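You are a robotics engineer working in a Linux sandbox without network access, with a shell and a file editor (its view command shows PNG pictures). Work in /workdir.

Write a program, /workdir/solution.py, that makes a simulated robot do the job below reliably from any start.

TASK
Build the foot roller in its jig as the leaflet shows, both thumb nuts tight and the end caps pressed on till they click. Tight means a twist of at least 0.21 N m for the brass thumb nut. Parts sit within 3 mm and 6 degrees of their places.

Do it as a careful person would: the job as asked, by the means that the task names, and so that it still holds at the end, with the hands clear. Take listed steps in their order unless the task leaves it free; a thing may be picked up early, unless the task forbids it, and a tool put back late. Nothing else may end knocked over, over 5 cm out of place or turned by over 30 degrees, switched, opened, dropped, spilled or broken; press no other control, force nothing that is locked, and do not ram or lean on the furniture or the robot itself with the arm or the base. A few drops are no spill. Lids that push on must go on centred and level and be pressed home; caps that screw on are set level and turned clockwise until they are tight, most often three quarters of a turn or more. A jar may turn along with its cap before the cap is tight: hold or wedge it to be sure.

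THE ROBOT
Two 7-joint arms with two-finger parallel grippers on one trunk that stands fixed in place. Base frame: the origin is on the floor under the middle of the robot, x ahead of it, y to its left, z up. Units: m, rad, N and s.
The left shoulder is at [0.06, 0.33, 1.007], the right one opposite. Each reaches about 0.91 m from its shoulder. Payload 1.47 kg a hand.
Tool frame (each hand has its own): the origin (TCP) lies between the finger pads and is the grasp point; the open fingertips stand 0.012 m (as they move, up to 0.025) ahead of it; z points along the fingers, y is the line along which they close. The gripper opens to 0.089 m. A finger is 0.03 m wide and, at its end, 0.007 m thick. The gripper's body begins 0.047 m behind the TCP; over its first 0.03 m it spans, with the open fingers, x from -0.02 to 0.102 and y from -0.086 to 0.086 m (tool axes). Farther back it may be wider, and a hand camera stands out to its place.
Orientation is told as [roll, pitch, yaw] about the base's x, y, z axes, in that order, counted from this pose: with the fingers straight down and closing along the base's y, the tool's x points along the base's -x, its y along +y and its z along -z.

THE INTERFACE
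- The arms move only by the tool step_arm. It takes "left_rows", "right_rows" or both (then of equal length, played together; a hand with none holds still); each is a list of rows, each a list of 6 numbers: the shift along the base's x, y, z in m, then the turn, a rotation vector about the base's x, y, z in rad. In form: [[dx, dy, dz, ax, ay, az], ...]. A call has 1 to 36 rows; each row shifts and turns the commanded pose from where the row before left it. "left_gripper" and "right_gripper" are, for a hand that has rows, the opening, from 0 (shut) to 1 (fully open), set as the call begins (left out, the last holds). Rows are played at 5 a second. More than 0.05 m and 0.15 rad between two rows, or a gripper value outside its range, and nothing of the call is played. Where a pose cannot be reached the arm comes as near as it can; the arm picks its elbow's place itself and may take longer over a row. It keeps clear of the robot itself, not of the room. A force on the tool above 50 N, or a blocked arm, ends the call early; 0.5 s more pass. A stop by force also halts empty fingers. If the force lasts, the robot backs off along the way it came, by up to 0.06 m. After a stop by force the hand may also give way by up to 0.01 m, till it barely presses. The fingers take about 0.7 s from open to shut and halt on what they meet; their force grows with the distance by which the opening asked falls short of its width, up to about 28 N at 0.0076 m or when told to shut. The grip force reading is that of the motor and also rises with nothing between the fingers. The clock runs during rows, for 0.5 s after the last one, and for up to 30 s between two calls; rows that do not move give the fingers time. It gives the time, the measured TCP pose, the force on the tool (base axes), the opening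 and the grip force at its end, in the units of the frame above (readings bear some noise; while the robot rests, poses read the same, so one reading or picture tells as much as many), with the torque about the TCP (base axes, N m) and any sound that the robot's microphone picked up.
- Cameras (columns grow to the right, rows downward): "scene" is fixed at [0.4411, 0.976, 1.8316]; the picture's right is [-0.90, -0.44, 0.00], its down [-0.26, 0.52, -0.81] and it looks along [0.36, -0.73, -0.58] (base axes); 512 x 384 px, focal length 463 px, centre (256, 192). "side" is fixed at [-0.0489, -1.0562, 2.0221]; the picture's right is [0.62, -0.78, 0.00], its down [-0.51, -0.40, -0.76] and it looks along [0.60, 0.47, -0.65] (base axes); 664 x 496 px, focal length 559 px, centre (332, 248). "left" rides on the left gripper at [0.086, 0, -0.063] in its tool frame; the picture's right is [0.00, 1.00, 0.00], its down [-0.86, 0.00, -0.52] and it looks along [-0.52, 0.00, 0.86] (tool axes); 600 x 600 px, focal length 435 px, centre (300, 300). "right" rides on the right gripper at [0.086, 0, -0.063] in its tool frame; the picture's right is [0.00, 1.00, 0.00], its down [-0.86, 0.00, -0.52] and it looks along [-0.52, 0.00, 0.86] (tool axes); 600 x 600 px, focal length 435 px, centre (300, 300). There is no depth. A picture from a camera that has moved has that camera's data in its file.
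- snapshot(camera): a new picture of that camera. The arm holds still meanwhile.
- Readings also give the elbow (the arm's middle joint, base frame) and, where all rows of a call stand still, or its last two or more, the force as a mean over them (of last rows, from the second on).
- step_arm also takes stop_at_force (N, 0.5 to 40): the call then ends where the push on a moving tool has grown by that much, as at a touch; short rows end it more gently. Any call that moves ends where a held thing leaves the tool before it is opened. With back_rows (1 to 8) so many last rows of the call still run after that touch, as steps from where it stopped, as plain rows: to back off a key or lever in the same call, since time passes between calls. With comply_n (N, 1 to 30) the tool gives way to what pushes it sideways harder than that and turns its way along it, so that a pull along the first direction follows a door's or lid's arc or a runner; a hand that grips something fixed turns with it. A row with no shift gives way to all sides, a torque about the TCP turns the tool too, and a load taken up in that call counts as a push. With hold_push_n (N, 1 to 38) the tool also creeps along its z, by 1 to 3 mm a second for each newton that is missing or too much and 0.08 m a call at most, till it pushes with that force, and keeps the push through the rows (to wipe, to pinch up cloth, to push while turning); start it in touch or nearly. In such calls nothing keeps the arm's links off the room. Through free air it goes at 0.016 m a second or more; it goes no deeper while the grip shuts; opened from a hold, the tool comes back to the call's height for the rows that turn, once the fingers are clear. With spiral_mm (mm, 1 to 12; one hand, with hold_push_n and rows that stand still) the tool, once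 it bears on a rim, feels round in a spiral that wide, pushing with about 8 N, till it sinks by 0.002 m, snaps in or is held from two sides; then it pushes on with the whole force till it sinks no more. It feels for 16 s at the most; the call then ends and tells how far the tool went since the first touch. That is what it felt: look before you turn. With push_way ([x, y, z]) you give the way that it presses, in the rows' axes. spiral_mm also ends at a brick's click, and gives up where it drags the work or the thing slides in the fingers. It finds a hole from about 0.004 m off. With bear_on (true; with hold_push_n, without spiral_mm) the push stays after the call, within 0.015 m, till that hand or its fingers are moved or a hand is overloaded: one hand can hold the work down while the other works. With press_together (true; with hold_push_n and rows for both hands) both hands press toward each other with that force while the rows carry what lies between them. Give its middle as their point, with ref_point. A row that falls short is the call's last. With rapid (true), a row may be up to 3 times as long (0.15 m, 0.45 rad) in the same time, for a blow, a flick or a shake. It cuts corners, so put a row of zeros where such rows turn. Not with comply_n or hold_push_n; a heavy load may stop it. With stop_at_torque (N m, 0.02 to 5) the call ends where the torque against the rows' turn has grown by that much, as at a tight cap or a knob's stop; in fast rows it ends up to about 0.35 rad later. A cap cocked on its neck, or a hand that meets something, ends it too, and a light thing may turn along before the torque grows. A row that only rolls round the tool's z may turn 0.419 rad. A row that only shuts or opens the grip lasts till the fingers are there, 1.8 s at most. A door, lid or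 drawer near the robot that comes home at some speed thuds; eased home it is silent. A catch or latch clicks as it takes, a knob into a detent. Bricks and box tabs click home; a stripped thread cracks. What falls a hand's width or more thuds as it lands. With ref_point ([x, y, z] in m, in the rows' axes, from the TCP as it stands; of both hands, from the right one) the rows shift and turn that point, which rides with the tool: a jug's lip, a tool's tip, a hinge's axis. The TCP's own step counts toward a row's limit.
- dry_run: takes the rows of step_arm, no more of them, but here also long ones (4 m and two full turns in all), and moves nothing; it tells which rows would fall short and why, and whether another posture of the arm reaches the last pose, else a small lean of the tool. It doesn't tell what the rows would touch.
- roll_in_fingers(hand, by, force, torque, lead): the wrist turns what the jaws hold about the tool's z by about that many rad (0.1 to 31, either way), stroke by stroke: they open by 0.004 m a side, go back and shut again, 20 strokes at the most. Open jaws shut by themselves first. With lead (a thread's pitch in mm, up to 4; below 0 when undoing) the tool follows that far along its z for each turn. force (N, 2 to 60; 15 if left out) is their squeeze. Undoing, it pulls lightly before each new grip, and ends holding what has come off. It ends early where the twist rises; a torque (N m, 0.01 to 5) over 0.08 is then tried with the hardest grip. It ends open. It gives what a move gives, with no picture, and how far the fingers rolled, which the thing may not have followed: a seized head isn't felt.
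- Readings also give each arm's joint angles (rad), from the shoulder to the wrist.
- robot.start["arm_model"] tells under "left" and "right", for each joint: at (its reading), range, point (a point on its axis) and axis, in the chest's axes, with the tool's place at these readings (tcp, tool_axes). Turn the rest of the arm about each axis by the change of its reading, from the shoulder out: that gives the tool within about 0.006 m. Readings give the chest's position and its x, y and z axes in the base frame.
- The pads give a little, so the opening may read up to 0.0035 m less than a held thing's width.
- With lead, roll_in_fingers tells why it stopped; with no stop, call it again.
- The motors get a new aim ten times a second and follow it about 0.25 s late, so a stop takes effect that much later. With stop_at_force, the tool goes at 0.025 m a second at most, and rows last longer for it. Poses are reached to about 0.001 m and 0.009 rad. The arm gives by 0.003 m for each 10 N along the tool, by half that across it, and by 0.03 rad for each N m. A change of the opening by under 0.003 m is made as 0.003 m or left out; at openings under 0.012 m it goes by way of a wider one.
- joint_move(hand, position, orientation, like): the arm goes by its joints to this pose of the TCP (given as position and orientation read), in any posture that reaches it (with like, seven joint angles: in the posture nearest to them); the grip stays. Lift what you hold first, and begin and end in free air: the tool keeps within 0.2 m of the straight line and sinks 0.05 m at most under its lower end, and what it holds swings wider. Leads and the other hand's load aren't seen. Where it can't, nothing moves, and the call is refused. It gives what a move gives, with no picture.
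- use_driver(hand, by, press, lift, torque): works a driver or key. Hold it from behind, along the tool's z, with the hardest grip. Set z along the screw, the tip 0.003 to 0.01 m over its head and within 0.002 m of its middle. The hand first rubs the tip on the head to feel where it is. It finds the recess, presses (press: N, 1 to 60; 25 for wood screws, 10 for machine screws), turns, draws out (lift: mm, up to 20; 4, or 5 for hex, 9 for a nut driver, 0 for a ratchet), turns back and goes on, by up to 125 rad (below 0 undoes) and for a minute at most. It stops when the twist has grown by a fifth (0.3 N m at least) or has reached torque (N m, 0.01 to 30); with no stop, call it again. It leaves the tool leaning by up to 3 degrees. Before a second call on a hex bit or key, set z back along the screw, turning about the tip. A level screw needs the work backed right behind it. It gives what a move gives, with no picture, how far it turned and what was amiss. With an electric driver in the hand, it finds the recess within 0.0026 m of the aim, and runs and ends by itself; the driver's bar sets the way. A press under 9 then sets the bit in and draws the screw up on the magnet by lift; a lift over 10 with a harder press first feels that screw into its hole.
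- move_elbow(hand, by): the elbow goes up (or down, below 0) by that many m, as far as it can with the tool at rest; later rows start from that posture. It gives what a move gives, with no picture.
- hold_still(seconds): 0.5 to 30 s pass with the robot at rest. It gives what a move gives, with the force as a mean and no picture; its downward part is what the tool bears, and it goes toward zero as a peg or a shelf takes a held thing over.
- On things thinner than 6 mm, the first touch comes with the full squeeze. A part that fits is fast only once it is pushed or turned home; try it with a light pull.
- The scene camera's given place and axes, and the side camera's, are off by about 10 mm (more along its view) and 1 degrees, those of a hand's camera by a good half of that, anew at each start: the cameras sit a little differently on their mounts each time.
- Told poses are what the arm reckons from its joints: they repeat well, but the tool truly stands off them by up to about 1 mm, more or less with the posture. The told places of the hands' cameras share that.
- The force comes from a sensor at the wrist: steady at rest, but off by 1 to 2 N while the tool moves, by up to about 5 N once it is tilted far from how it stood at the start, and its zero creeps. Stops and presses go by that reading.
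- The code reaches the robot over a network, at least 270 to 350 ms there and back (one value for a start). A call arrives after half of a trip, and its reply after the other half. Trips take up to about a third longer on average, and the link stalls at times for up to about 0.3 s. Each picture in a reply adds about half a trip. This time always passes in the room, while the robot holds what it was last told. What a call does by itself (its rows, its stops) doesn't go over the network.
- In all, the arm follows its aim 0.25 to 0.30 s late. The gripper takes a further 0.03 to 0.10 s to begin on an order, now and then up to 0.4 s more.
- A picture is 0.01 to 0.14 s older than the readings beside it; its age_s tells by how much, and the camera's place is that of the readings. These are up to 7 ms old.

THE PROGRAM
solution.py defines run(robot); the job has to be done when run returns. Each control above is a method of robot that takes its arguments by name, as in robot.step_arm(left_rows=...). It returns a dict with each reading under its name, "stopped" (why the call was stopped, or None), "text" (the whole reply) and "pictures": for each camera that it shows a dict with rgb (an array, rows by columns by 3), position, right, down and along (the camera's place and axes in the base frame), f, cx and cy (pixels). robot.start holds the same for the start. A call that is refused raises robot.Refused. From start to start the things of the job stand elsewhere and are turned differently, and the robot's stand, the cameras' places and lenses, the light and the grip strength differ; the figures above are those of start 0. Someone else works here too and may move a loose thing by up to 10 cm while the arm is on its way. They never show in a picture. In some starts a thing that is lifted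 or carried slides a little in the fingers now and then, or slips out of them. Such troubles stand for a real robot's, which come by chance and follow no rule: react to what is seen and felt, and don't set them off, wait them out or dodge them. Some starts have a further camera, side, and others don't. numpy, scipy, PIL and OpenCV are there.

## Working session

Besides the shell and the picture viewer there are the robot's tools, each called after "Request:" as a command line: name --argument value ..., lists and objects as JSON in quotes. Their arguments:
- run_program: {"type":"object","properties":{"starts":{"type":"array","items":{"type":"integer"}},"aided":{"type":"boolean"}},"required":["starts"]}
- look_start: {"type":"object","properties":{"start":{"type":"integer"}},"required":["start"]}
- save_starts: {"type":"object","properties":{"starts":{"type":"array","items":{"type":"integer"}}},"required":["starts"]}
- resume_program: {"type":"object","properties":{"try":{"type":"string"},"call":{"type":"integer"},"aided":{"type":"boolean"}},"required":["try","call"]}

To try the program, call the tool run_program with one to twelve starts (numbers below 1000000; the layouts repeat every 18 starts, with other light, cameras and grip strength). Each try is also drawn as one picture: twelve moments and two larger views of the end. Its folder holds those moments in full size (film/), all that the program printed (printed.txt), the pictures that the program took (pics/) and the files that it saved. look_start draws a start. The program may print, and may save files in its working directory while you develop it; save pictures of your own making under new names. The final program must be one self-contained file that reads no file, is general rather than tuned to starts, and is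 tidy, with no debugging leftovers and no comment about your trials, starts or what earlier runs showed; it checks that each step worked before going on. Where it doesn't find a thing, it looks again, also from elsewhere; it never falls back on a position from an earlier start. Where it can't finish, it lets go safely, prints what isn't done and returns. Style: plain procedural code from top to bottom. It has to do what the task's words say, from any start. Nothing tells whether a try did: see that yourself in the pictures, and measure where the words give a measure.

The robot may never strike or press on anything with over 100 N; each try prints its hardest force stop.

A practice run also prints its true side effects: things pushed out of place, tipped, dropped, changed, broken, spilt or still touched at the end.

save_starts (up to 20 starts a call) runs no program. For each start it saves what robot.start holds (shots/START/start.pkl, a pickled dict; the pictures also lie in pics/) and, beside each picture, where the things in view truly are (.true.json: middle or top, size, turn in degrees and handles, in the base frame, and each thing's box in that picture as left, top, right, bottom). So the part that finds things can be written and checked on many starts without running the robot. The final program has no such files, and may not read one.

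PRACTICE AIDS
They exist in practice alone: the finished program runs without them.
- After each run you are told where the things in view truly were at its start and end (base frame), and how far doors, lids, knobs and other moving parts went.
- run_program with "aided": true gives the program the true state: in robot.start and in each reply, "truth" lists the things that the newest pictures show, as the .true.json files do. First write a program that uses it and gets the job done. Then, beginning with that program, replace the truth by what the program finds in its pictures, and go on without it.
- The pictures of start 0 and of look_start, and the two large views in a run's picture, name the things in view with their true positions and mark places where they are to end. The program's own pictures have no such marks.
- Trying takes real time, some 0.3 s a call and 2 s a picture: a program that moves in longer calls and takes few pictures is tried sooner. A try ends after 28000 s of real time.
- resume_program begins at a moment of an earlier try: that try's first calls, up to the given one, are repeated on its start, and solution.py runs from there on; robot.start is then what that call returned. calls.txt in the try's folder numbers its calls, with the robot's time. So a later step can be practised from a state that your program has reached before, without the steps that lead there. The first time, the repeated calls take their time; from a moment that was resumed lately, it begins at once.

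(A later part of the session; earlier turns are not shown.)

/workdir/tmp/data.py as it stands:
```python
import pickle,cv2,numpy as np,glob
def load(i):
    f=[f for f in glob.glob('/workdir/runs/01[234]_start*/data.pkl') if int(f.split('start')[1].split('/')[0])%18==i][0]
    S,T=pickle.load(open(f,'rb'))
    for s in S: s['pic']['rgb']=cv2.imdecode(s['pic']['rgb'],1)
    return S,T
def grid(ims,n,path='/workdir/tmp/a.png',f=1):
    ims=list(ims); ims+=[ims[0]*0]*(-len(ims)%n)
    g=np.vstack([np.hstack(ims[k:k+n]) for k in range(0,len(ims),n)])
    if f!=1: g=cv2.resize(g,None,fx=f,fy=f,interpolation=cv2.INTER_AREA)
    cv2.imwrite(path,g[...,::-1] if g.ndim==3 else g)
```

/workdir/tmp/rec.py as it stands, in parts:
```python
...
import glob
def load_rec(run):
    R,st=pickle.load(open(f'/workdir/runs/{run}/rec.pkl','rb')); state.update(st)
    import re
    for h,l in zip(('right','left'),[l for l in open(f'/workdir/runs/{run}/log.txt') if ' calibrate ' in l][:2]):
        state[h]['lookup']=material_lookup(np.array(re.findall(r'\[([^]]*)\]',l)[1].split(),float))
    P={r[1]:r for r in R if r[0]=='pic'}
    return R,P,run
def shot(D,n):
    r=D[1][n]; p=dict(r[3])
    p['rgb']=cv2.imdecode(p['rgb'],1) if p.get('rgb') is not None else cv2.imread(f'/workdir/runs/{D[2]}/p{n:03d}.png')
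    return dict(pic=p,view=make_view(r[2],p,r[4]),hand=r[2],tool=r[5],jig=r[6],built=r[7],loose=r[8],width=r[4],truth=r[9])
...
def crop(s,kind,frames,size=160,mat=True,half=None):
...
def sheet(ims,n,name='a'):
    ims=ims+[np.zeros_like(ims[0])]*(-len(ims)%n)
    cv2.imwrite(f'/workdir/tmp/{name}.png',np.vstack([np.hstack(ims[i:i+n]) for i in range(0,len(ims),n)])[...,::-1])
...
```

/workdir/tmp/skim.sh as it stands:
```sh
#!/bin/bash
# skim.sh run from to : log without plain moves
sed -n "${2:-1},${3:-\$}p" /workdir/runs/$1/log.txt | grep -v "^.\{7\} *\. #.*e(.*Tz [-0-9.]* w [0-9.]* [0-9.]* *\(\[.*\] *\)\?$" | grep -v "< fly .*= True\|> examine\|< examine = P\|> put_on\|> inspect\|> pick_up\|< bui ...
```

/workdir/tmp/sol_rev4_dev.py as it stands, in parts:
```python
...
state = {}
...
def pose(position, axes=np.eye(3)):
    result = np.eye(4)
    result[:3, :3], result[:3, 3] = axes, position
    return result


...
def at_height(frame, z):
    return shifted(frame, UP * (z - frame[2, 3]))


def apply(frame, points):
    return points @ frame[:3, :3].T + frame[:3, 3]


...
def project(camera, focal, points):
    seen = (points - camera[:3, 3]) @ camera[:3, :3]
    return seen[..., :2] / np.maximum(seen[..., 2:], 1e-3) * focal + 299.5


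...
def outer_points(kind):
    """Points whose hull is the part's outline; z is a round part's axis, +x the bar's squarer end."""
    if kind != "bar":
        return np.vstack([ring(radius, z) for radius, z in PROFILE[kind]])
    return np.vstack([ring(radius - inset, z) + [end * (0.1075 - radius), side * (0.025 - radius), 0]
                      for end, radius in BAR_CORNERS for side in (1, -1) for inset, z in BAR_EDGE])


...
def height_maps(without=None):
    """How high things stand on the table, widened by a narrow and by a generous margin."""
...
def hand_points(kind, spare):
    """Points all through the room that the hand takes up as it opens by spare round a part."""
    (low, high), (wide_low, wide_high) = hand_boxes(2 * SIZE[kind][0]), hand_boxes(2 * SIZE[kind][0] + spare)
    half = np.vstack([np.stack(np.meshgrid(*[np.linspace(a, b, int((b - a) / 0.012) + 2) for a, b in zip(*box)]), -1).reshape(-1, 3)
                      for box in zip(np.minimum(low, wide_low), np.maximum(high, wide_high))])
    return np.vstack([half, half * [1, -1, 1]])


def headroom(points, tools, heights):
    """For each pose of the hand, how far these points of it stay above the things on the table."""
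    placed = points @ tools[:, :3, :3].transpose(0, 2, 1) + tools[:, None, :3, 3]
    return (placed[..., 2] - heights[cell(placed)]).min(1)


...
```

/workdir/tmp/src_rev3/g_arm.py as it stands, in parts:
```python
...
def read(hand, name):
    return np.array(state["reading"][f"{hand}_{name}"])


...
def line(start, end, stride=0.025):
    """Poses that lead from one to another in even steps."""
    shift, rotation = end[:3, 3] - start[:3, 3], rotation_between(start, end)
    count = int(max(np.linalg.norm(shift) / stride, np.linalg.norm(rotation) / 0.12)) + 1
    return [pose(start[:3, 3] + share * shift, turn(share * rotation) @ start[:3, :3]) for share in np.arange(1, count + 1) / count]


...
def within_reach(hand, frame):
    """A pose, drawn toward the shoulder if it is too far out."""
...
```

```bash
cd /workdir
cp solution.py tmp/sol_rev4_dev.py; n=$(grep -n "> build_in bar" runs/019_start87/log.txt | cut -d: -f1); tmp/skim.sh 019_start87 $n | head -70
```

```text
 694.6 > build_in bar 0 0.893
 694.6 > bring bar 0 0.893 0
 694.6 < plan_move bar P(0.7769 -0.3305 0.7570|z 0.00 0.00 1.00) = (right,P(-0.0073 0.0000 0.0213|z 0.56 -0.00 -0.83),P(0.5642 -0.0474 0.7480|z 0.00 0.00 1.00)) 
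 705.7 measure bar v79 d [-0.37 -2.65 0.03] rot [-0. -0. 0.001] score 0.87 P(0.7757 -0.3309 0.7570|z -0.00 0.00 1.00)
 705.7 measure bar v80 d [ 0.11 -1.19 0.03] rot [0. 0. 0.001] score 0.87 P(0.7762 -0.3294 0.7570|z 0.00 -0.00 1.00)
 705.7 measure bar v79 d [-0.39 -2.59 0.04] rot [-0. -0. 0.001] score 0.93 P(0.7757 -0.3308 0.7570|z -0.00 0.00 1.00)
 705.7 measure bar v80 d [ 0.07 -1.16 0.04] rot [0. 0. 0.002] score 0.90 P(0.7762 -0.3294 0.7570|z 0.00 -0.00 1.00)
 705.7 < fit_loose_part bar P(0.7761 -0.3282 0.7570|z 0.00 0.00 1.00) = (P(0.7759 -0.3301 0.7570|z -0.00 0.00 1.00),0.9159) 
 705.7 < plan_move bar P(0.7759 -0.3301 0.7570|z -0.00 0.00 1.00) = (right,P(-0.0073 0.0000 0.0213|z 0.56 -0.00 -0.83),None) 
 714.0 measure bar v81 d [-1.76 -0.59 0.06] rot [-0. -0. 0.] score 0.91 P(0.7742 -0.3307 0.7571|z -0.00 0.00 1.00)
 721.1 TRUE side bar [0.774, -0.331, 0.757] tilt 0 in tool [-0.0071 0.0001 0.0213]
 721.1 measure bar v82 d [-0.11 0.73 0.05] rot [-0. -0. 0.] score 0.77 P(0.7739 -0.3301 0.7571|z 0.00 -0.00 1.00)
 721.1 < pick_up = True
 729.5 . #364 r step_ 33 0.6647 -0.1123 0.9917 e(0.2 0.6 -0.0) F [-1.0, -0.1, -1.9] Tz -0.12 w 0.0501 28.2 [-0.7 1. 1.4 1.4 -0.5 1.1 -1. ] || heard: thud
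 729.5 < carry right bar = True 
 729.5 TRUE side bar [0.665, -0.107, 0.97] tilt 0 in tool [-0.008 -0. 0.0206]
 729.5 < measure_rods {v83} (0,1,2,3) = False P(0.7292 -0.0474 -0.0002|z 0.00 0.00 1.00) 1.5739 
 729.5 measure bar v83 d [ 0. 0. -0.] rot [0. 0. 0.] score 0.78 P(0.6650 -0.1068 0.9701|z -0.00 -0.00 1.00)
 729.5 measure bar v83 d [ 1.28 0.09 -1.36] rot [-0. 0.009 0. ] score 0.92 P(0.6651 -0.1065 0.9719|z -0.00 -0.01 1.00)
 729.5 < inspect = True
 739.5 < feel_down = True
 740.8 < put_on = True
 740.8 < bring = right
 740.8 > is_in_place right bar 0 0.893
 746.6 < is_in_place = True
 746.6 > build_in nut 0 0.916
 746.6 > bring nut 0 0.916 0
 746.6 < plan_move nut P(0.6088 -0.2471 0.7585|z 0.00 0.00 1.00) = (right,P(-0.0094 0.0000 0.0201|z 0.52 -0.00 -0.85),None) 
 760.6 measure nut v85 d [-0.58 -1.07 0.01] rot [ 0. 0. -0.] score 0.96 P(0.6087 -0.2488 0.7585|z 0.00 -0.00 1.00)
 760.6 measure nut v86 d [-0.31 -0.66 0.01] rot [-0. 0. 0.] score 0.95 P(0.6089 -0.2484 0.7585|z 0.00 0.00 1.00)
 760.6 measure nut v85 d [ 1.35 -3.01 0.01] rot [0. 0. 0.] score 0.76 P(0.6106 -0.2508 0.7585|z -0.00 0.00 -1.00)
 760.6 measure nut v86 d [1.03 1.65 0.01] rot [-0. 0. 0.] score 0.75 P(0.6103 -0.2461 0.7585|z -0.00 -0.00 -1.00)
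 760.6 measure nut v85 d [-2.68 -1.01 0. ] rot [-0. -0. 0.406] score 0.74 P(0.6066 -0.2488 0.7617|z 0.66 0.28 0.70)
 760.6 measure nut v86 d [-2.28 -0.85 0. ] rot [ 0. -0. -0.398] score 0.79 P(0.6070 -0.2486 0.7617|z 0.66 -0.28 0.70)
 760.6 measure nut v85 d [-2.17 -1.79 0. ] rot [ 0. -0. 0.441] score 0.88 P(0.6071 -0.2495 0.7617|z 0.41 0.59 0.70)
 760.6 measure nut v86 d [-2.29 -2.17 0. ] rot [ 0. -0. -0.243] score 0.69 P(0.6070 -0.2499 0.7617|z 0.69 0.20 0.70)
 760.6 measure nut v85 d [-1.72 -1.99 0. ] rot [ 0. -0. 0.169] score 0.92 P(0.6075 -0.2497 0.7617|z 0.25 0.67 0.70)
 760.6 measure nut v86 d [-1.93 -3.26 0. ] rot [ 0. -0. -0.05] score 0.72 P(0.6073 -0.2510 0.7617|z 0.39 0.60 0.70)
 760.6 measure nut v85 d [-1.48 -2.06 0. ] rot [-0. 0. -0.146] score 0.92 P(0.6078 -0.2498 0.7617|z 0.10 0.71 0.70)
 760.6 measure nut v86 d [-0.52 -3.08 0. ] rot [ 0. -0. 0.248] score 0.70 P(0.6087 -0.2508 0.7617|z -0.18 0.70 0.70)
 760.6 measure nut v85 d [-0.22 -1.82 0. ] rot [-0. 0. 0.146] score 0.95 P(0.6090 -0.2496 0.7617|z -0.45 0.56 0.70)
 760.6 measure nut v86 d [ 0.54 -2.37 0. ] rot [0. 0. 0.451] score 0.80 P(0.6098 -0.2501 0.7617|z -0.59 0.40 0.70)
 760.6 measure nut v85 d [ 0.17 -1.43 0. ] rot [ 0. -0. -0.122] score 0.96 P(0.6094 -0.2492 0.7617|z -0.57 0.43 0.70)
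 760.6 measure nut v86 d [ 0.88 -1.62 0. ] rot [0. 0. 0.37] score 0.90 P(0.6101 -0.2494 0.7617|z -0.71 0.11 0.70)
 760.6 measure nut v85 d [ 0.43 -0.25 0. ] rot [ 0. -0. 0.145] score 0.91 P(0.6097 -0.2480 0.7617|z -0.71 -0.10 0.70)
 760.6 measure nut v86 d [ 0.87 -1.35 0. ] rot [-0. 0. -0.021] score 0.91 P(0.6101 -0.2491 0.7617|z -0.72 0.02 0.70)
 760.6 measure nut v85 d [0.33 0.02 0. ] rot [-0. 0. -0.159] score 0.92 P(0.6096 -0.2477 0.7617|z -0.67 -0.26 0.70)
 760.6 measure nut v86 d [ 0.52 -0.41 0. ] rot [0. 0. 0.22] score 0.92 P(0.6098 -0.2482 0.7617|z -0.53 -0.49 0.70)
 760.6 measure nut v85 d [0.04 0.54 0. ] rot [-0. 0. -0.39] score 0.86 P(0.6093 -0.2472 0.7617|z -0.57 -0.44 0.70)
 760.6 measure nut v86 d [0.09 0.04 0. ] rot [-0. 0. 0.001] score 0.95 P(0.6093 -0.2477 0.7617|z -0.36 -0.62 0.70)
 760.6 measure nut v85 d [-0.84 1.02 0. ] rot [-0. -0. -0.351] score 0.73 P(0.6084 -0.2467 0.7617|z -0.25 -0.67 0.70)
 760.6 measure nut v86 d [-0.5 0.18 0. ] rot [ 0. -0. -0.207] score 0.92 P(0.6087 -0.2476 0.7617|z -0.15 -0.70 0.70)
 760.6 measure nut v85 d [-2.22 1.31 0. ] rot [-0. -0. -0.033] score 0.72 P(0.6070 -0.2464 0.7617|z 0.34 -0.63 0.70)
 760.6 measure nut v86 d [-1.52 0.01 0. ] rot [-0. 0. 0.02] score 0.91 P(0.6077 -0.2477 0.7617|z 0.37 -0.61 0.70)
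 760.6 measure nut v85 d [-2.99 0.44 0. ] rot [-0. -0. 0.083] score 0.72 P(0.6063 -0.2473 0.7617|z 0.65 -0.31 0.70)
 760.6 measure nut v86 d [-1.74 -0.13 0. ] rot [-0. -0. -0.359] score 0.91 P(0.6075 -0.2479 0.7617|z 0.46 -0.55 0.70)
 760.6 measure nut v85 d [-3.53 0.51 0. ] rot [ 0. 0. -0.369] score 0.70 P(0.6057 -0.2472 0.7627|z 0.93 -0.36 -0.00)
 760.6 measure nut v86 d [-3.38 -2.58 0. ] rot [-0. 0. 0.371] score 0.66 P(0.6059 -0.2503 0.7627|z 0.93 0.36 -0.00)
 760.6 measure nut v85 d [-4.06 -0.63 0. ] rot [-0. 0. -0.452] score 0.64 P(0.6052 -0.2484 0.7627|z 1.00 0.07 -0.00)
 760.6 measure nut v86 d [-2.38 -2.96 0. ] rot [-0. 0. 0.261] score 0.70 P(0.6069 -0.2507 0.7627|z 0.71 0.71 -0.00)
 760.6 measure nut v85 d [-0.79 -3.34 0. ] rot [ 0. -0. 0.507] score 0.67 P(0.6085 -0.2511 0.7627|z 0.02 1.00 0.00)
 760.6 measure nut v86 d [-2.07 -3.59 0. ] rot [-0. 0. -0.026] score 0.72 P(0.6072 -0.2513 0.7627|z 0.52 0.85 -0.00)
 760.6 measure nut v85 d [-0.33 -3.2 0. ] rot [0. 0. 0.219] score 0.71 P(0.6089 -0.2509 0.7627|z -0.22 0.98 0.00)
 760.6 measure nut v86 d [-1.27 -3.7 0. ] rot [-0. 0. -0.235] score 0.70 P(0.6080 -0.2514 0.7627|z 0.23 0.97 -0.00)
 760.6 measure nut v85 d [ 0.33 -2.87 0. ] rot [0. 0. 0.048] score 0.73 P(0.6096 -0.2506 0.7627|z -0.54 0.84 0.00)
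 760.6 measure nut v86 d [-0.57 -4.2 0. ] rot [-0. -0. -0.423] score 0.67 P(0.6087 -0.2519 0.7627|z -0.10 0.99 -0.00)
 760.6 measure nut v85 d [ 1.1 -2.13 0. ] rot [ 0. 0. -0.091] score 0.73 P(0.6104 -0.2499 0.7627|z -0.82 0.58 0.00)
 760.6 measure nut v86 d [ 1.14 -3.94 0. ] rot [-0. -0. -0.39] score 0.60 P(0.6104 -0.2517 0.7627|z -0.61 0.79 -0.00)
 760.6 measure nut v85 d [ 1.5 -1.47 0. ] rot [ 0. 0. -0.272] score 0.70 P(0.6107 -0.2492 0.7627|z -0.96 0.27 0.00)
 760.6 measure nut v86 d [1.75 0.01 0. ] rot [-0. 0. 0.417] score 0.69 P(0.6110 -0.2477 0.7627|z -0.91 -0.40 0.00)
```

View /workdir/runs/019_start87/film.png

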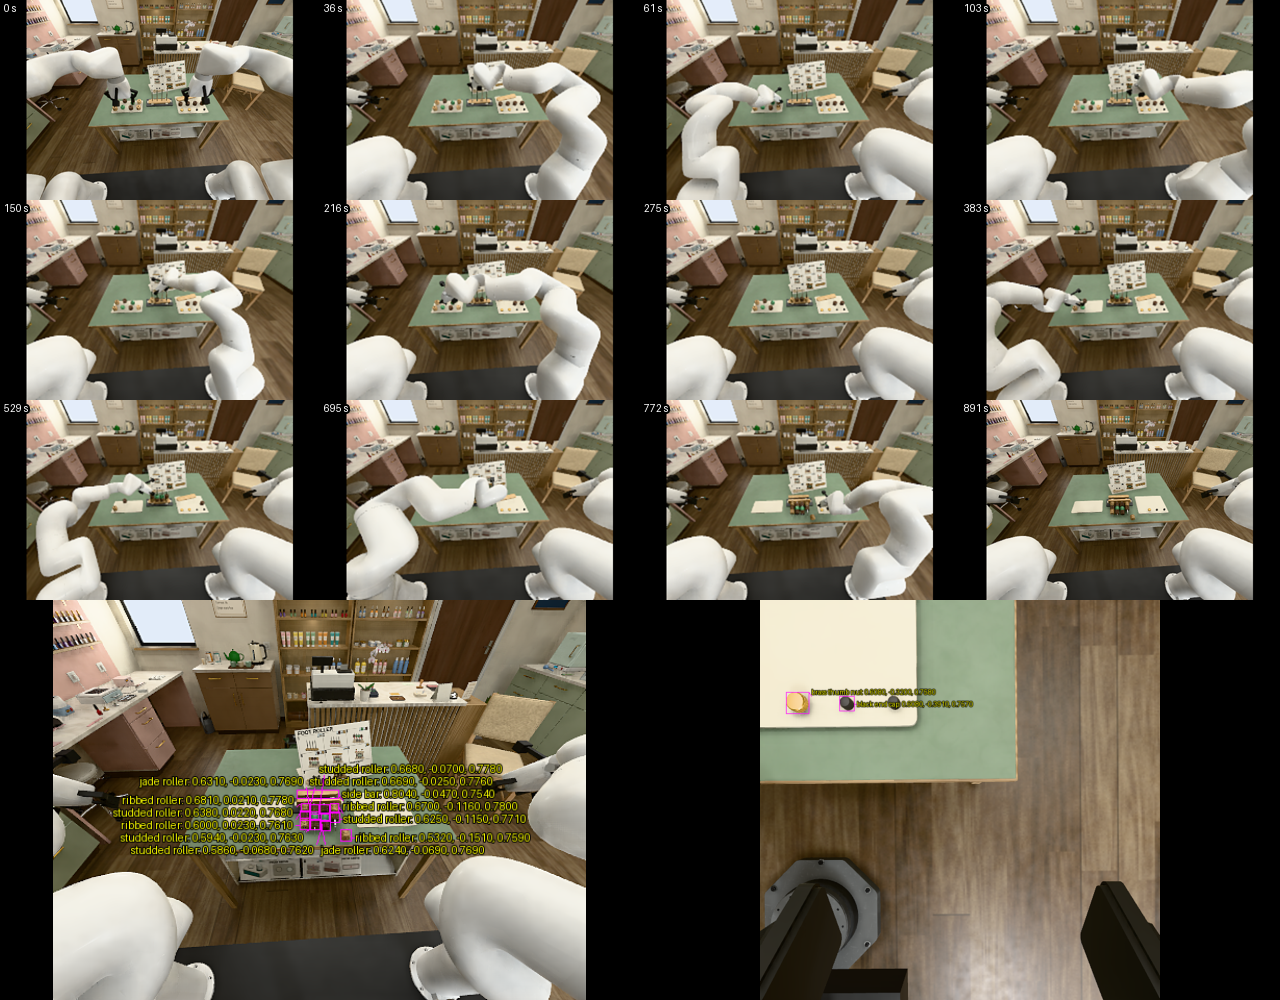

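```bash
cd /workdir; sed -i 's/| grep -v "< fly/| grep -v "^ *[0-9.]* *measure \\(nut\\|cap\\|bar\\) v.*score 0.[0-9]* P(0[-0-9. ]* 0.7[456][0-9]*|" | grep -v "< fly/' tmp/skim.sh; awk '$1>=714 && $1<=741' runs/019_start87/log.txt | cut -c1-210; grep -n "^36[2-4]\b" runs/019_start87/calls.txt | cut -c1-600; ls runs/019_start87 | grep -v "^p[0-9]"
```

```text
 714.0         . #357 r step_ 8  0.7739 -0.3245 0.8276 e(-0.6 -0.3 -1.1) F [2.5, -0.2, -0.2] Tz -0.19 w 0.0655 0.0 
 714.0       < fly right P(0.7745 -0.3242 0.8288|z 0.14 -0.55 -0.83|x 0.20 -0.80 0.56) = True cpu 0.0
 714.0       measure bar v81 d [-1.76 -0.59  0.06] rot [-0. -0.  0.] score 0.91 P(0.7742 -0.3307 0.7571|z -0.00 0.00 1.00|x 0.24 -0.97 0.00)
 715.8       . #359 r step_ 2  0.7729 -0.3241 0.8271 e(0.2 0.7 0.3) F [2.5, 0.1, -0.4] Tz -0.21 w 0.0655 0.0 
 719.2       . #360 r step_ 13  0.7727 -0.3251 0.7788 e(-0.0 -0.3 0.0) F [2.4, 0.0, -0.1] Tz -0.21 w 0.0655 0.1 
 721.1       . #361 r step_ 1 g0.0000 0.7728 -0.3249 0.7791 e(0.1 -0.1 0.3) F [2.5, 0.2, -0.2] Tz -0.21 w 0.0501 27.4 
 721.1       TRUE side bar [0.774, -0.331, 0.757] tilt 0 in tool [-0.0071  0.0001  0.0213]
 721.1       measure bar v82 d [-0.11  0.73  0.05] rot [-0. -0.  0.] score 0.77 P(0.7739 -0.3301 0.7571|z 0.00 -0.00 1.00|x 0.24 -0.97 -0.00)
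 721.1     < pick_up = True
 721.1     > put_on right bar 0 0.893
 721.1       > inspect right bar P(0.7293 -0.0527 0.9142|z -0.00 0.56 -0.83|x -0.00 0.83 0.56)
 729.5           . #364 r step_ 33  0.6647 -0.1123 0.9917 e(0.2 0.6 -0.0) F [-1.0, -0.1, -1.9] Tz -0.12 w 0.0501 28.2 [-0.7  1.   1.4  1.4 -0.5  1.1 -1. ]  || heard: thud
 729.5         < carry right bar = True cpu 0.1
 729.5         TRUE side bar [0.665, -0.107, 0.97] tilt 0 in tool [-0.008  -0.      0.0206]
 729.5         < measure_rods {v83} (0,1,2,3) = False P(0.7292 -0.0474 -0.0002|z 0.00 0.00 1.00|x -0.00 1.00 0.00) 1.5739 cpu 0.0
 729.5         measure bar v83 d [ 0.  0. -0.] rot [0. 0. 0.] score 0.78 P(0.6650 -0.1068 0.9701|z -0.00 -0.00 1.00|x 0.00 1.00 0.00)
 729.5         measure bar v83 d [ 1.28  0.09 -1.36] rot [-0.     0.009  0.   ] score 0.92 P(0.6651 -0.1065 0.9719|z -0.00 -0.01 1.00|x 0.00 1.00 0.01)
 729.5       < inspect = True
 729.5       > feel_down right bar P(0.7293 -0.0527 0.9142|z -0.00 0.56 -0.83|x -0.00 0.83 0.56) ((0,0,0),(0.0012,0,0),(0.0006,0.001039,0),(-0.0006,0.001039,0))
 732.4         . #366 r step_ 7  0.7294 -0.0519 0.9523 e(0.1 0.8 -0.4) F [-1.1, -0.1, -1.7] Tz -0.12 w 0.0501 27.5 
 739.5         . #367 r step_ 31  0.7295 -0.0519 0.9058 e(0.2 0.8 -0.4) F [-0.9, 0.0, -2.0] Tz -0.1 w 0.0501 27.8 [-0.3  1.2  1.2  1.  -0.5  1.1 -1.1] 
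 739.5       < feel_down = True
 740.8       . #368 r step_ 1 g0.0580 0.7295 -0.0518 0.9060 e(0.2 0.9 -0.2) F [-0.8, -0.1, -0.6] Tz -0.09 w 0.0585 0.1 
 740.8     < put_on = True
 740.8   < bring = right
 740.8   > is_in_place right bar 0 0.893
362:362 721.4 s snapshot
363:363 722.0 s dry_run
364:364 729.5 s step_arm
calls.txt
film
film.png
log.txt
pics
printed.txt
rec.pkl
solution.py
```

```bash
cd /workdir/tmp; cat > t19.py <<'E'
from rec import *
import dev
exec(open('../src/g_arm.py').read(),dev.__dict__); from dev import *
D=load_rec('019_start87'); s=shot(D,82); state.update(jig=s['jig'],built=s['built'],loose=[e for e in s['loose'] if e[0]!='bar'])
F=[r for r in D[0] if r[0]=='measure' and r[3]==[82]][0][7][0]; start=s['tool']; held=np.linalg.inv(start)@F; target=shot(D,83)['tool']; hand='right'; kind='bar'
route = np.array([start] + line(start, at_height(target, start[2, 3]), 0.02))
dense=np.stack(np.meshgrid(np.linspace(-.1075,.1075,30),np.linspace(-.025,.025,6),[-.008]),-1).reshape(-1,3)
points = np.vstack([hand_points(kind, 0), apply(held, outer_points(kind))]); H=height_maps()
levels = maximum_filter1d(start[2, 3] + 0.012 - headroom(points, route, H[1]), 3)
levels[-1] = max(levels[-1], target[2, 3])
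levels = np.minimum(np.maximum.accumulate(levels), np.maximum.accumulate(levels[::-1])[::-1])
st=np.array([within_reach(hand, frame) for frame in map(at_height, route, levels)])
for a,b,h in zip(route,st,headroom(apply(held,dense),st,H[0])): print(a[:2,3],b[:3,3],(b@held)[:2,0].round(2),'%.3f'%h)
E
python t19.py
```

```text
Traceback (most recent call last):
  File "/workdir/tmp/t19.py", line 12, in <module>
    st=np.array([within_reach(hand, frame) for frame in map(at_height, route, levels)])
                 ~~~~~~~~~~~~^^^^^^^^^^^^^
  File "<string>", line 97, in within_reach
  File "<string>", line 537, in shoulder
KeyError: 'reading'
```

```bash
cd /workdir/tmp; sed -i "s/^def load_rec(run):/def load_rec(run):\n    state['reading']={'chest position':[0,0,1.0067]}/" rec.py; python t19.py
```

```text
[ 0.773 -0.325] [ 0.773 -0.325  0.791] [ 0.24 -0.97] 0.012
[ 0.768 -0.317] [ 0.768 -0.317  0.791] [ 0.35 -0.94] 0.012
[ 0.764 -0.308] [ 0.764 -0.308  0.791] [ 0.46 -0.89] 0.012
[ 0.76 -0.3 ] [ 0.76  -0.3    0.791] [ 0.56 -0.83] 0.012
[ 0.755 -0.291] [ 0.755 -0.291  0.791] [ 0.65 -0.76] 0.012
[ 0.751 -0.282] [ 0.751 -0.282  0.791] [ 0.73 -0.68] 0.012
[ 0.747 -0.274] [ 0.747 -0.274  0.791] [ 0.81 -0.59] 0.012
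[ 0.743 -0.265] [ 0.743 -0.265  0.791] [ 0.87 -0.5 ] 0.012
[ 0.738 -0.257] [ 0.738 -0.257  0.791] [ 0.92 -0.39] 0.012
[ 0.734 -0.248] [ 0.734 -0.248  0.807] [ 0.96 -0.28] 0.028
[ 0.73 -0.24] [ 0.73  -0.24   0.809] [ 0.99 -0.17] 0.012
[ 0.725 -0.231] [ 0.725 -0.231  0.832] [ 1.   -0.05] 0.035
[ 0.721 -0.223] [ 0.721 -0.223  0.832] [1.   0.06] 0.035
[ 0.717 -0.214] [ 0.717 -0.214  0.832] [0.98 0.18] 0.035
[ 0.712 -0.206] [ 0.712 -0.206  0.832] [0.96 0.29] 0.035
[ 0.708 -0.197] [ 0.708 -0.197  0.837] [0.92 0.4 ] 0.039
[ 0.704 -0.189] [ 0.704 -0.189  0.837] [0.87 0.5 ] 0.039
[ 0.699 -0.18 ] [ 0.699 -0.18   0.923] [0.8 0.6] 0.009
[ 0.695 -0.172] [ 0.695 -0.172  0.952] [0.73 0.69] 0.009
[ 0.691 -0.163] [ 0.691 -0.163  0.952] [0.64 0.77] 0.009
[ 0.687 -0.155] [ 0.687 -0.155  0.952] [0.55 0.84] 0.009
[ 0.682 -0.146] [ 0.682 -0.146  0.952] [0.45 0.89] 0.009
[ 0.678 -0.138] [ 0.678 -0.138  0.952] [0.34 0.94] 0.012
[ 0.674 -0.129] [ 0.674 -0.129  0.952] [0.23 0.97] 0.012
[ 0.669 -0.121] [ 0.669 -0.121  0.952] [0.12 0.99] 0.041
[ 0.665 -0.112] [ 0.665 -0.112  0.992] [0. 1.] 0.194
```

```bash
cd /workdir; n=$(grep -n "> build_in bar" runs/019_start86/log.txt | cut -d: -f1); tmp/skim.sh 019_start86 $n | head -32; echo; n=$(grep -n "> build_in cap" runs/019_start83/log.txt | head -1| cut -d: -f1); sed -n "$n,\$p" runs/019_start83/log.txt | grep -v "measure cap.* 0.7[456][0-9]*|\|< fly" | sed 's/|x [-0-9. ]*)/)/g; s/cpu [0-9.]*//; s/  */ /g' | cut -c1-190 | sed -n 8,52p
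```

```text
 939.6 > build_in bar 0 0.893
 939.6 > bring bar 0 0.893 0
 939.6 < plan_move bar P(0.6161 -0.4623 0.7570|z 0.00 0.00 1.00) = (right,P(-0.0044 0.0000 0.0212|z 0.39 -0.00 -0.92),None) 
 951.4 < fit_loose_part bar P(0.6157 -0.4614 0.7570|z 0.00 0.00 1.00) = (P(0.6164 -0.4635 0.7480|z 0.00 -0.00 1.00),0.6341) 
 951.4 < plan_move bar P(0.6164 -0.4635 0.7480|z 0.00 -0.00 1.00) = None 
 951.4 < bring = None
 951.4 > bring bar 0 0.893 1
 951.4 < plan_move bar P(0.6164 -0.4635 0.7480|z 0.00 -0.00 1.00) = None 
 958.1 < fit_loose_part bar P(0.6160 -0.4617 0.7570|z 0.00 0.00 1.00) = (P(0.6174 -0.4627 0.7480|z 0.00 -0.00 1.00),0.5981) 
 958.1 < plan_move bar P(0.6174 -0.4627 0.7480|z 0.00 -0.00 1.00) = None 
 958.1 < bring = None
 958.1 > bring bar 0 0.893 2
 958.1 < plan_move bar P(0.6174 -0.4627 0.7480|z 0.00 -0.00 1.00) = None 
 967.6 < fit_loose_part bar P(0.6159 -0.4616 0.7570|z 0.00 0.00 1.00) = (P(0.6153 -0.4630 0.7480|z 0.00 -0.00 1.00),0.6269) 
 967.6 < plan_move bar P(0.6153 -0.4630 0.7480|z 0.00 -0.00 1.00) = None 
 967.6 < bring = None
 967.6 > bring bar 0 0.893 3
 967.6 < plan_move bar P(0.6153 -0.4630 0.7480|z 0.00 -0.00 1.00) = None 
 975.5 < fit_loose_part bar P(0.6157 -0.4616 0.7570|z 0.00 0.00 1.00) = (P(0.6165 -0.4637 0.7480|z 0.00 -0.00 1.00),0.6399) 
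 975.5 < plan_move bar P(0.6165 -0.4637 0.7480|z 0.00 -0.00 1.00) = None 
 975.5 < bring = None
 975.5 > bring bar 0 0.893 4
 975.5 < plan_move bar P(0.6165 -0.4637 0.7480|z 0.00 -0.00 1.00) = None 
 982.3 < fit_loose_part bar P(0.6160 -0.4617 0.7570|z 0.00 0.00 1.00) = (P(0.6176 -0.4628 0.7480|z 0.00 -0.00 1.00),0.5994) 
 982.3 < plan_move bar P(0.6176 -0.4628 0.7480|z 0.00 -0.00 1.00) = None 
 982.3 < bring = None
 982.3 > bring bar 0 0.893 5
 982.3 < plan_move bar P(0.6176 -0.4628 0.7480|z 0.00 -0.00 1.00) = None 
 991.6 < fit_loose_part bar P(0.6160 -0.4613 0.7570|z 0.00 0.00 1.00) = (P(0.6151 -0.4634 0.7480|z 0.00 -0.00 1.00),0.6265) 
 991.6 < plan_move bar P(0.6151 -0.4634 0.7480|z 0.00 -0.00 1.00) = None 
 991.6 < bring = None
 991.6 > bring bar 0 0.893 6

1241.8 . #620 r step_ 7 0.4972 -0.4510 0.9933 e(-0.5 -0.1 0.1) F [-0.2, -0.6, -1.3] Tz 0.05 w 0.036 0.1 
1243.2 . #621 r joint 0 0.4505 -0.5607 0.9928 e(-0.2 0.4 -0.4) F [0.1, -0.4, -1.1] Tz 0.02 w 0.036 0.1 [ 0.5 -0.7 -1. 2.5 -0.9 0.7 0.5] 
1245.5 . #622 r step_ 7 0.4511 -0.5610 0.8498 e(0.4 0.1 -0.2) F [0.0, -0.4, -1.1] Tz 0.03 w 0.036 0.0 
1245.5 < fit_loose_part cap P(0.5575 -0.5420 0.7570|z 0.00 0.00 1.00) = (P(0.5579 -0.5414 0.7570|z -0.00 0.00 1.00),0.9935) 
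1245.5 < examine = P(0.5579 -0.5414 0.7570|z -0.00 0.00 1.00)
1245.5 < plan_move cap P(0.5579 -0.5414 0.7570|z -0.00 0.00 1.00) = (right,P(-0.0101 0.0000 0.0216|z 0.52 -0.00 -0.85),None) 
1245.5 > pick_up right cap P(0.5579 -0.5414 0.7570|z -0.00 0.00 1.00) P(-0.0101 0.0000 0.0216|z 0.52 -0.00 -0.85)
1248.5 . #624 r step_ 1 g0.0340 0.4506 -0.5611 0.8495 e(0.3 -0.0 -0.3) F [0.0, -0.5, -1.1] Tz 0.03 w 0.0329 0.1 
1250.7 . #625 r step_ 7 0.4501 -0.5612 0.9931 e(-0.2 -0.1 -0.2) F [-0.1, -0.6, -1.4] Tz 0.05 w 0.0329 0.0 
1252.8 . #626 r joint 0 0.5556 -0.5405 0.9930 e(0.1 -0.3 -0.3) F [-0.1, -0.7, -1.5] Tz 0.05 w 0.0329 0.0 [-0.3 -0.1 -0.1 2.3 -0.1 0.4 0.1] 
1255.2 . #627 r step_ 8 0.5554 -0.5397 0.8304 e(-0.1 0.5 -0.3) F [0.0, -0.6, -1.1] Tz 0.04 w 0.0329 0.0 
1257.0 . #629 r step_ 2 0.5557 -0.5401 0.8292 e(0.2 0.2 0.5) F [-0.1, -0.7, -1.2] Tz 0.06 w 0.0329 0.0 
1260.5 . #630 r step_ 13 0.5553 -0.5404 0.7804 e(-0.2 -0.1 -0.3) F [0.0, -0.6, -1.3] Tz 0.05 w 0.0329 0.1 
1261.7 . #631 r step_ 1 g0.0000 0.5554 -0.5404 0.7805 e(-0.1 -0.1 -0.2) F [0.1, -0.7, -1.3] Tz 0.06 w 0.0175 28.0 
1261.7 TRUE black end cap [0.558, -0.541, 0.757] tilt 0 in tool [-0.0099 -0.0002 0.0213]
1261.7 < pick_up = True
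1261.7 > put_on right cap 1 0.91
1261.7 > inspect right cap P(0.6776 -0.1783 0.9334|z 0.50 0.14 -0.85)
1269.1 . #634 r step_ 28 0.5994 -0.1990 0.9719 e(-0.9 0.0 0.1) F [-0.2, -0.6, -1.4] Tz 0.03 w 0.0175 27.8 [-0. -0. 0.3 2.3 0. 0.3 -0.1] 
1269.1 < carry right cap = True 
1269.1 TRUE black end cap [0.602, -0.198, 0.948] tilt 0 in tool [-0.0103 -0.0002 0.0212]
1269.1 < measure_rods {v99} (1,2) = True P(0.6797 -0.2010 -0.0002|z 0.00 0.00 1.00) 1.5709 
1269.1 measure cap v99 d [-0. 0. -0.] rot [-0. -0. -0.] score 0.91 P(0.6023 -0.1982 0.9481|z 0.00 -0.00 1.00)
1269.1 measure cap v99 d [ 1.33 0. -1.61] rot [-0. -0.028 -0. ] score 1.00 P(0.6026 -0.1981 0.9502|z 0.03 0.01 1.00)
1269.1 < inspect = True
1269.1 > feel_down right cap P(0.6771 -0.1786 0.9331|z 0.50 0.14 -0.85) ((0,0,0),(0.0012,0,0),(0.0006,0.001039,0),(-0.0006,0.001039,0))
1271.2 . #636 r step_ 6 0.6678 -0.1814 0.9713 e(-9.3 -2.9 16.8) F [-0.2, -0.7, -1.4] Tz 0.04 w 0.0 22.1 STOP in row 4 (right hand): the held thing left the tool || heard: thud
1272.5 . #637 r step_ 2 0.6679 -0.1814 0.9931 e(0.1 0.0 -0.2) F [-0.1, -0.4, -1.4] Tz 0.03 w 0.0 22.6 
1273.9 . #638 r joint 0 0.6767 -0.1786 0.9940 e(-0.4 -0.1 0.7) F [-0.2, -0.7, -1.3] Tz 0.04 w 0.0 21.6 [ 0.3 0.2 -0.1 1.9 0.1 0.5 -0.1] 
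1275.3 . #639 r step_ 3 0.6768 -0.1785 0.9548 e(-0.3 0.0 0.3) F [-0.1, -0.8, -1.2] Tz 0.05 w 0.0 22.3 
1275.3 < feel_down = True
1276.8 . #640 r step_ 1 g0.0260 0.6768 -0.1785 0.9548 e(-0.3 0.0 0.3) F [-0.1, -0.7, -1.3] Tz 0.04 w 0.026 0.1 
1276.8 < put_on = True
1276.8 < bring = right
1276.8 > press_cap right 1
1278.2 . #641 r step_ 3 0.6765 -0.1789 0.9927 e(-0.6 -0.4 -0.6) F [-0.1, -0.7, -1.5] Tz 0.05 w 0.026 0.0 
1279.6 . #642 r step_ 1 g0.0000 0.6765 -0.1788 0.9939 e(-0.6 -0.3 0.6) F [-0.1, -0.6, -1.2] Tz 0.03 w 0.0 22.2 
1280.8 . #643 r joint 0 0.6779 -0.1778 0.9935 e(-0.5 0.4 0.2) F [-0.1, -0.5, -1.3] Tz 0.04 w 0.0 22.2 [ 0.2 0.2 0. 1.9 0. 0.4 -0. ] 
1282.2 . #644 r step_ 3 0.6782 -0.1788 0.9556 e(-0.2 -0.6 0.0) F [-0.2, -0.7, -1.4] Tz 0.05 w 0.0 22.6 
1285.8 . #645 r step_ 14 0.6784 -0.1783 0.9392 e(-0.0 -0.1 3.6) F [-0.2, -1.2, -0.8] Tz 0.04 w 0.0 23.2 STOP in row 14 (right hand): force
1285.8 < press_cap = False
1287.4 . #646 r step_ 1 g0.0890 0.6784 -0.1783 0.9392 e(-0.0 -0.1 0.0) F [-0.2, -0.6, -1.4] Tz 0.03 w 0.0888 0.1 
1289.2 . #647 r step_ 4 0.6785 -0.1785 0.9938 e(0.1 -0.3 0.5) F [-0.2, -0.6, -1.4] Tz 0.03 w 0.0888 0.1 
1291.8 . #648 r joint 0 0.5706 -0.5497 1.0800 e(0.6 0.3 0.0) F [0.2, -0.6, -1.4] Tz 0.03 w 0.0888 0.1 [-0.5 -0.1 0. 2. 0.4 0.8 -0.7] 
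1294.7 . #650 r joint 0 0.5703 -0.3505 1.0796 e(0.3 -0.5 -0.4) F [0.0, -0.7, -1.3] Tz 0.06 w 0.0888 0.0 [-0.7 -0.3 0.6 2.2 0.3 0.7 -0.3] 
```

```bash
cd /workdir/tmp; grep -c "left the tool" ../runs/019_*/log.txt | tr '\n' ' ' | sed 's/..\/runs\/019_start//g; s/\/log.txt//g'; echo; cat > t11.py <<'E'
from rec import *
D=load_rec('019_start83'); ims=[]; p=np.array([.646,-.218,.76])
print([t for t in D[1][102][9] if 'cap' in t['name']])
for n in range(100,118):
    s=shot(D,n); u=project(s['view']['camera'],435,p)
    if 30<u.min() and u.max()<570:
        im=crop(s,'cap',[pose(p)],size=200,half=70); cv2.putText(im,str(n),(2,12),0,.45,(255,0,0),1); ims.append(im)
sheet(ims[:8],8)
E
python t11.py
```

```text
72:0 73:0 74:1 75:0 76:0 77:0 80:1 82:0 83:1 86:0 87:0 88:0 
[{'name': 'black end cap', 'centre': [0.646, -0.218, 0.76], 'size': [0.018, 0.018, 0.016], 'yaw': -101.0, 'tilt': 180, 'foot_top_z': [0.752, 0.767]}]
```

View /workdir/tmp/a.png

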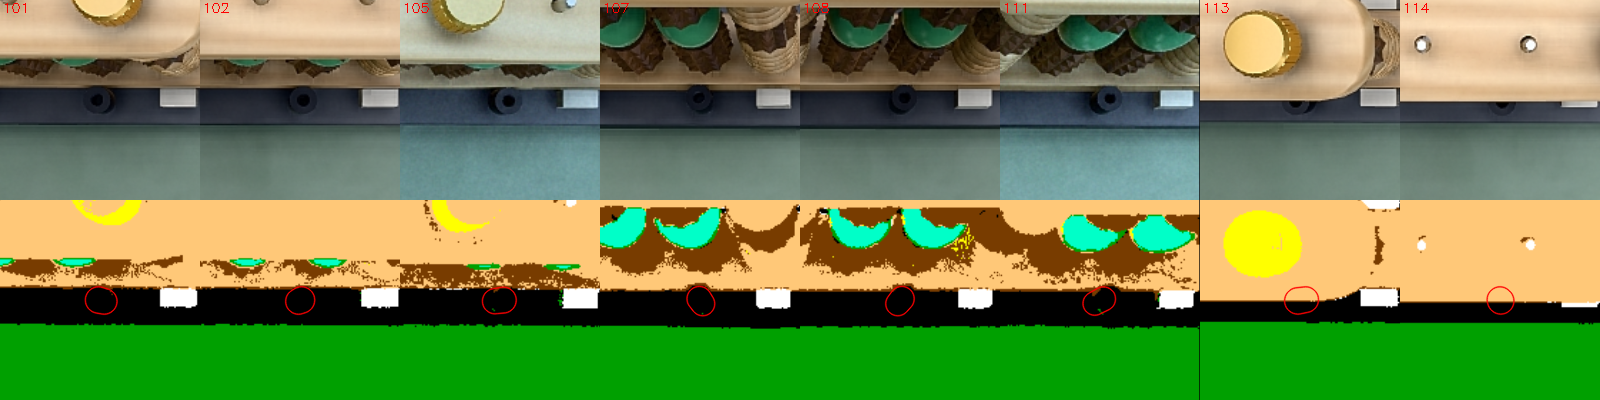

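```bash
cd /workdir; cat > tmp/sumlog.py <<'E'
import sys,re,glob
for run in sys.argv[1:]:
    L=open(run+'/log.txt').read().split('\n'); out=[]; t0=0; ev=[]; name='survey'
    def flush(t):
        if ev or t-t0>(300 if 'nut' in name else 100): out.append('%s@%d(%ds) %s'%(name,t0,t-t0,' '.join(ev)))
    tw=[];t=0
    for l in L:
        if not l.strip(): continue
        t=float(l[:7]); 
        if '> build_in' in l: flush(t); t0=t; ev=[]; name=''.join(l.split('build_in')[1].split()[:2])
        for key,tag in (('examine = None','ex0'),('pick_up = False','pick0'),('inspect = False','insp0'),('feel_down = False','feel0'),('left the tool','SLIP'),('thud','thud'),('> lay_down','lay'),('is_in_place = False','place0'),('< search','search'),('REFUSED','ref'),('tighten = False','tight0'),('press_cap = False','press0'),('!! dry_run','dry')):
            if key in l: ev.append(tag)
        if 'plan_move' in l and '= None' in l: ev.append('plan0')
        if '< fly' in l and '= False' in l: ev.append('fly0')
        if '< carry' in l and '= False' in l: ev.append('carry0')
        if 'measure_rods' in l and '= False' in l: ev.append('rods0')
        if '< final_twist' in l: tw.append(l.split('=')[1].strip()[:4])
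    flush(t)
    print(run.split('start')[1],'twists',' '.join(tw[:12]),'|','; '.join(out)[:900])
E
python tmp/sumlog.py runs/019_start*
```

```text
72 twists 0.03 0.03 0.04 0.02 0.03 0.02 0.03 0.03 0.02 0.01 0.03 0.04 | studded1@160(45s) thud; studded2@205(84s) pick0 ex0 thud; bar0@780(92s) lay dry; nut0@873(1188s) ; nut3@2062(1218s) 
73 twists 0.28 0.28 | studded1@95(96s) insp0 lay; studded2@192(44s) thud; studded2@594(91s) feel0; bar0@739(93s) lay; nut0@832(322s) ; nut3@1155(332s) 
74 twists 0.32 0.28 | nut0@763(308s) ; nut3@1071(383s) SLIP carry0 insp0 search
75 twists 0.27 0.32 | ribbed0@33(55s) thud; studded1@88(83s) pick0 ex0 thud; jade2@374(101s) ref dry ref fly0 carry0 insp0 lay; nut3@1055(309s) 
76 twists 0.29 0.34 | studded2@137(45s) thud; ribbed3@597(45s) dry; nut3@981(345s) pick0 ex0
77 twists 0.29 0.33 | bar0@658(92s) lay; nut0@750(313s) ; nut3@1064(300s) 
80 twists 0.35 0.37 | studded1@79(45s) thud; studded2@124(56s) thud; studded1@485(641s) lay rods0 feel0 rods0 feel0 lay feel0 feel0 lay lay dry ref dry ref fly0 carry0 ref feel0 feel0 lay ref feel0 feel0 lay; studded2@1126(313s) feel0 feel0 lay feel0 rods0 feel0 lay ref; bar0@1490(86s) lay; nut3@1873(378s) SLIP carry0 insp0 search
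82 twists 0.32 0.32 | studded2@151(50s) thud; jade1@301(358s) lay feel0 feel0 lay feel0 feel0 lay ref; nut0@1010(324s) ; nut3@1334(307s) 
83 twists 0.27 0.26 | ribbed0@35(46s) thud; nut3@931(300s) ; cap1@1232(138s) SLIP thud press0 search
86 twists  | studded2@145(50s) thud; studded2@574(317s) feel0 feel0 lay feel0 feel0 lay rods0; bar0@939(97s) plan0 plan0 plan0 plan0 plan0 plan0 plan0 plan0 plan0 plan0 plan0 plan0 plan0 plan0 plan0 plan0 plan0 plan0 plan0 plan0 plan0 plan0 plan0
87 twists  | bar0@694(52s) thud rods0; nut0@746(144s) rods0 tight0 search
88 twists 0.29 0.29 | ribbed0@37(83s) rods0 feel0; ribbed3@227(47s) thud; studded1@553(47s) rods0; ribbed3@659(112s) ref dry ref fly0 feel0 dry ref ref dry ref fly0 feel0 lay; nut0@815(320s) 
```

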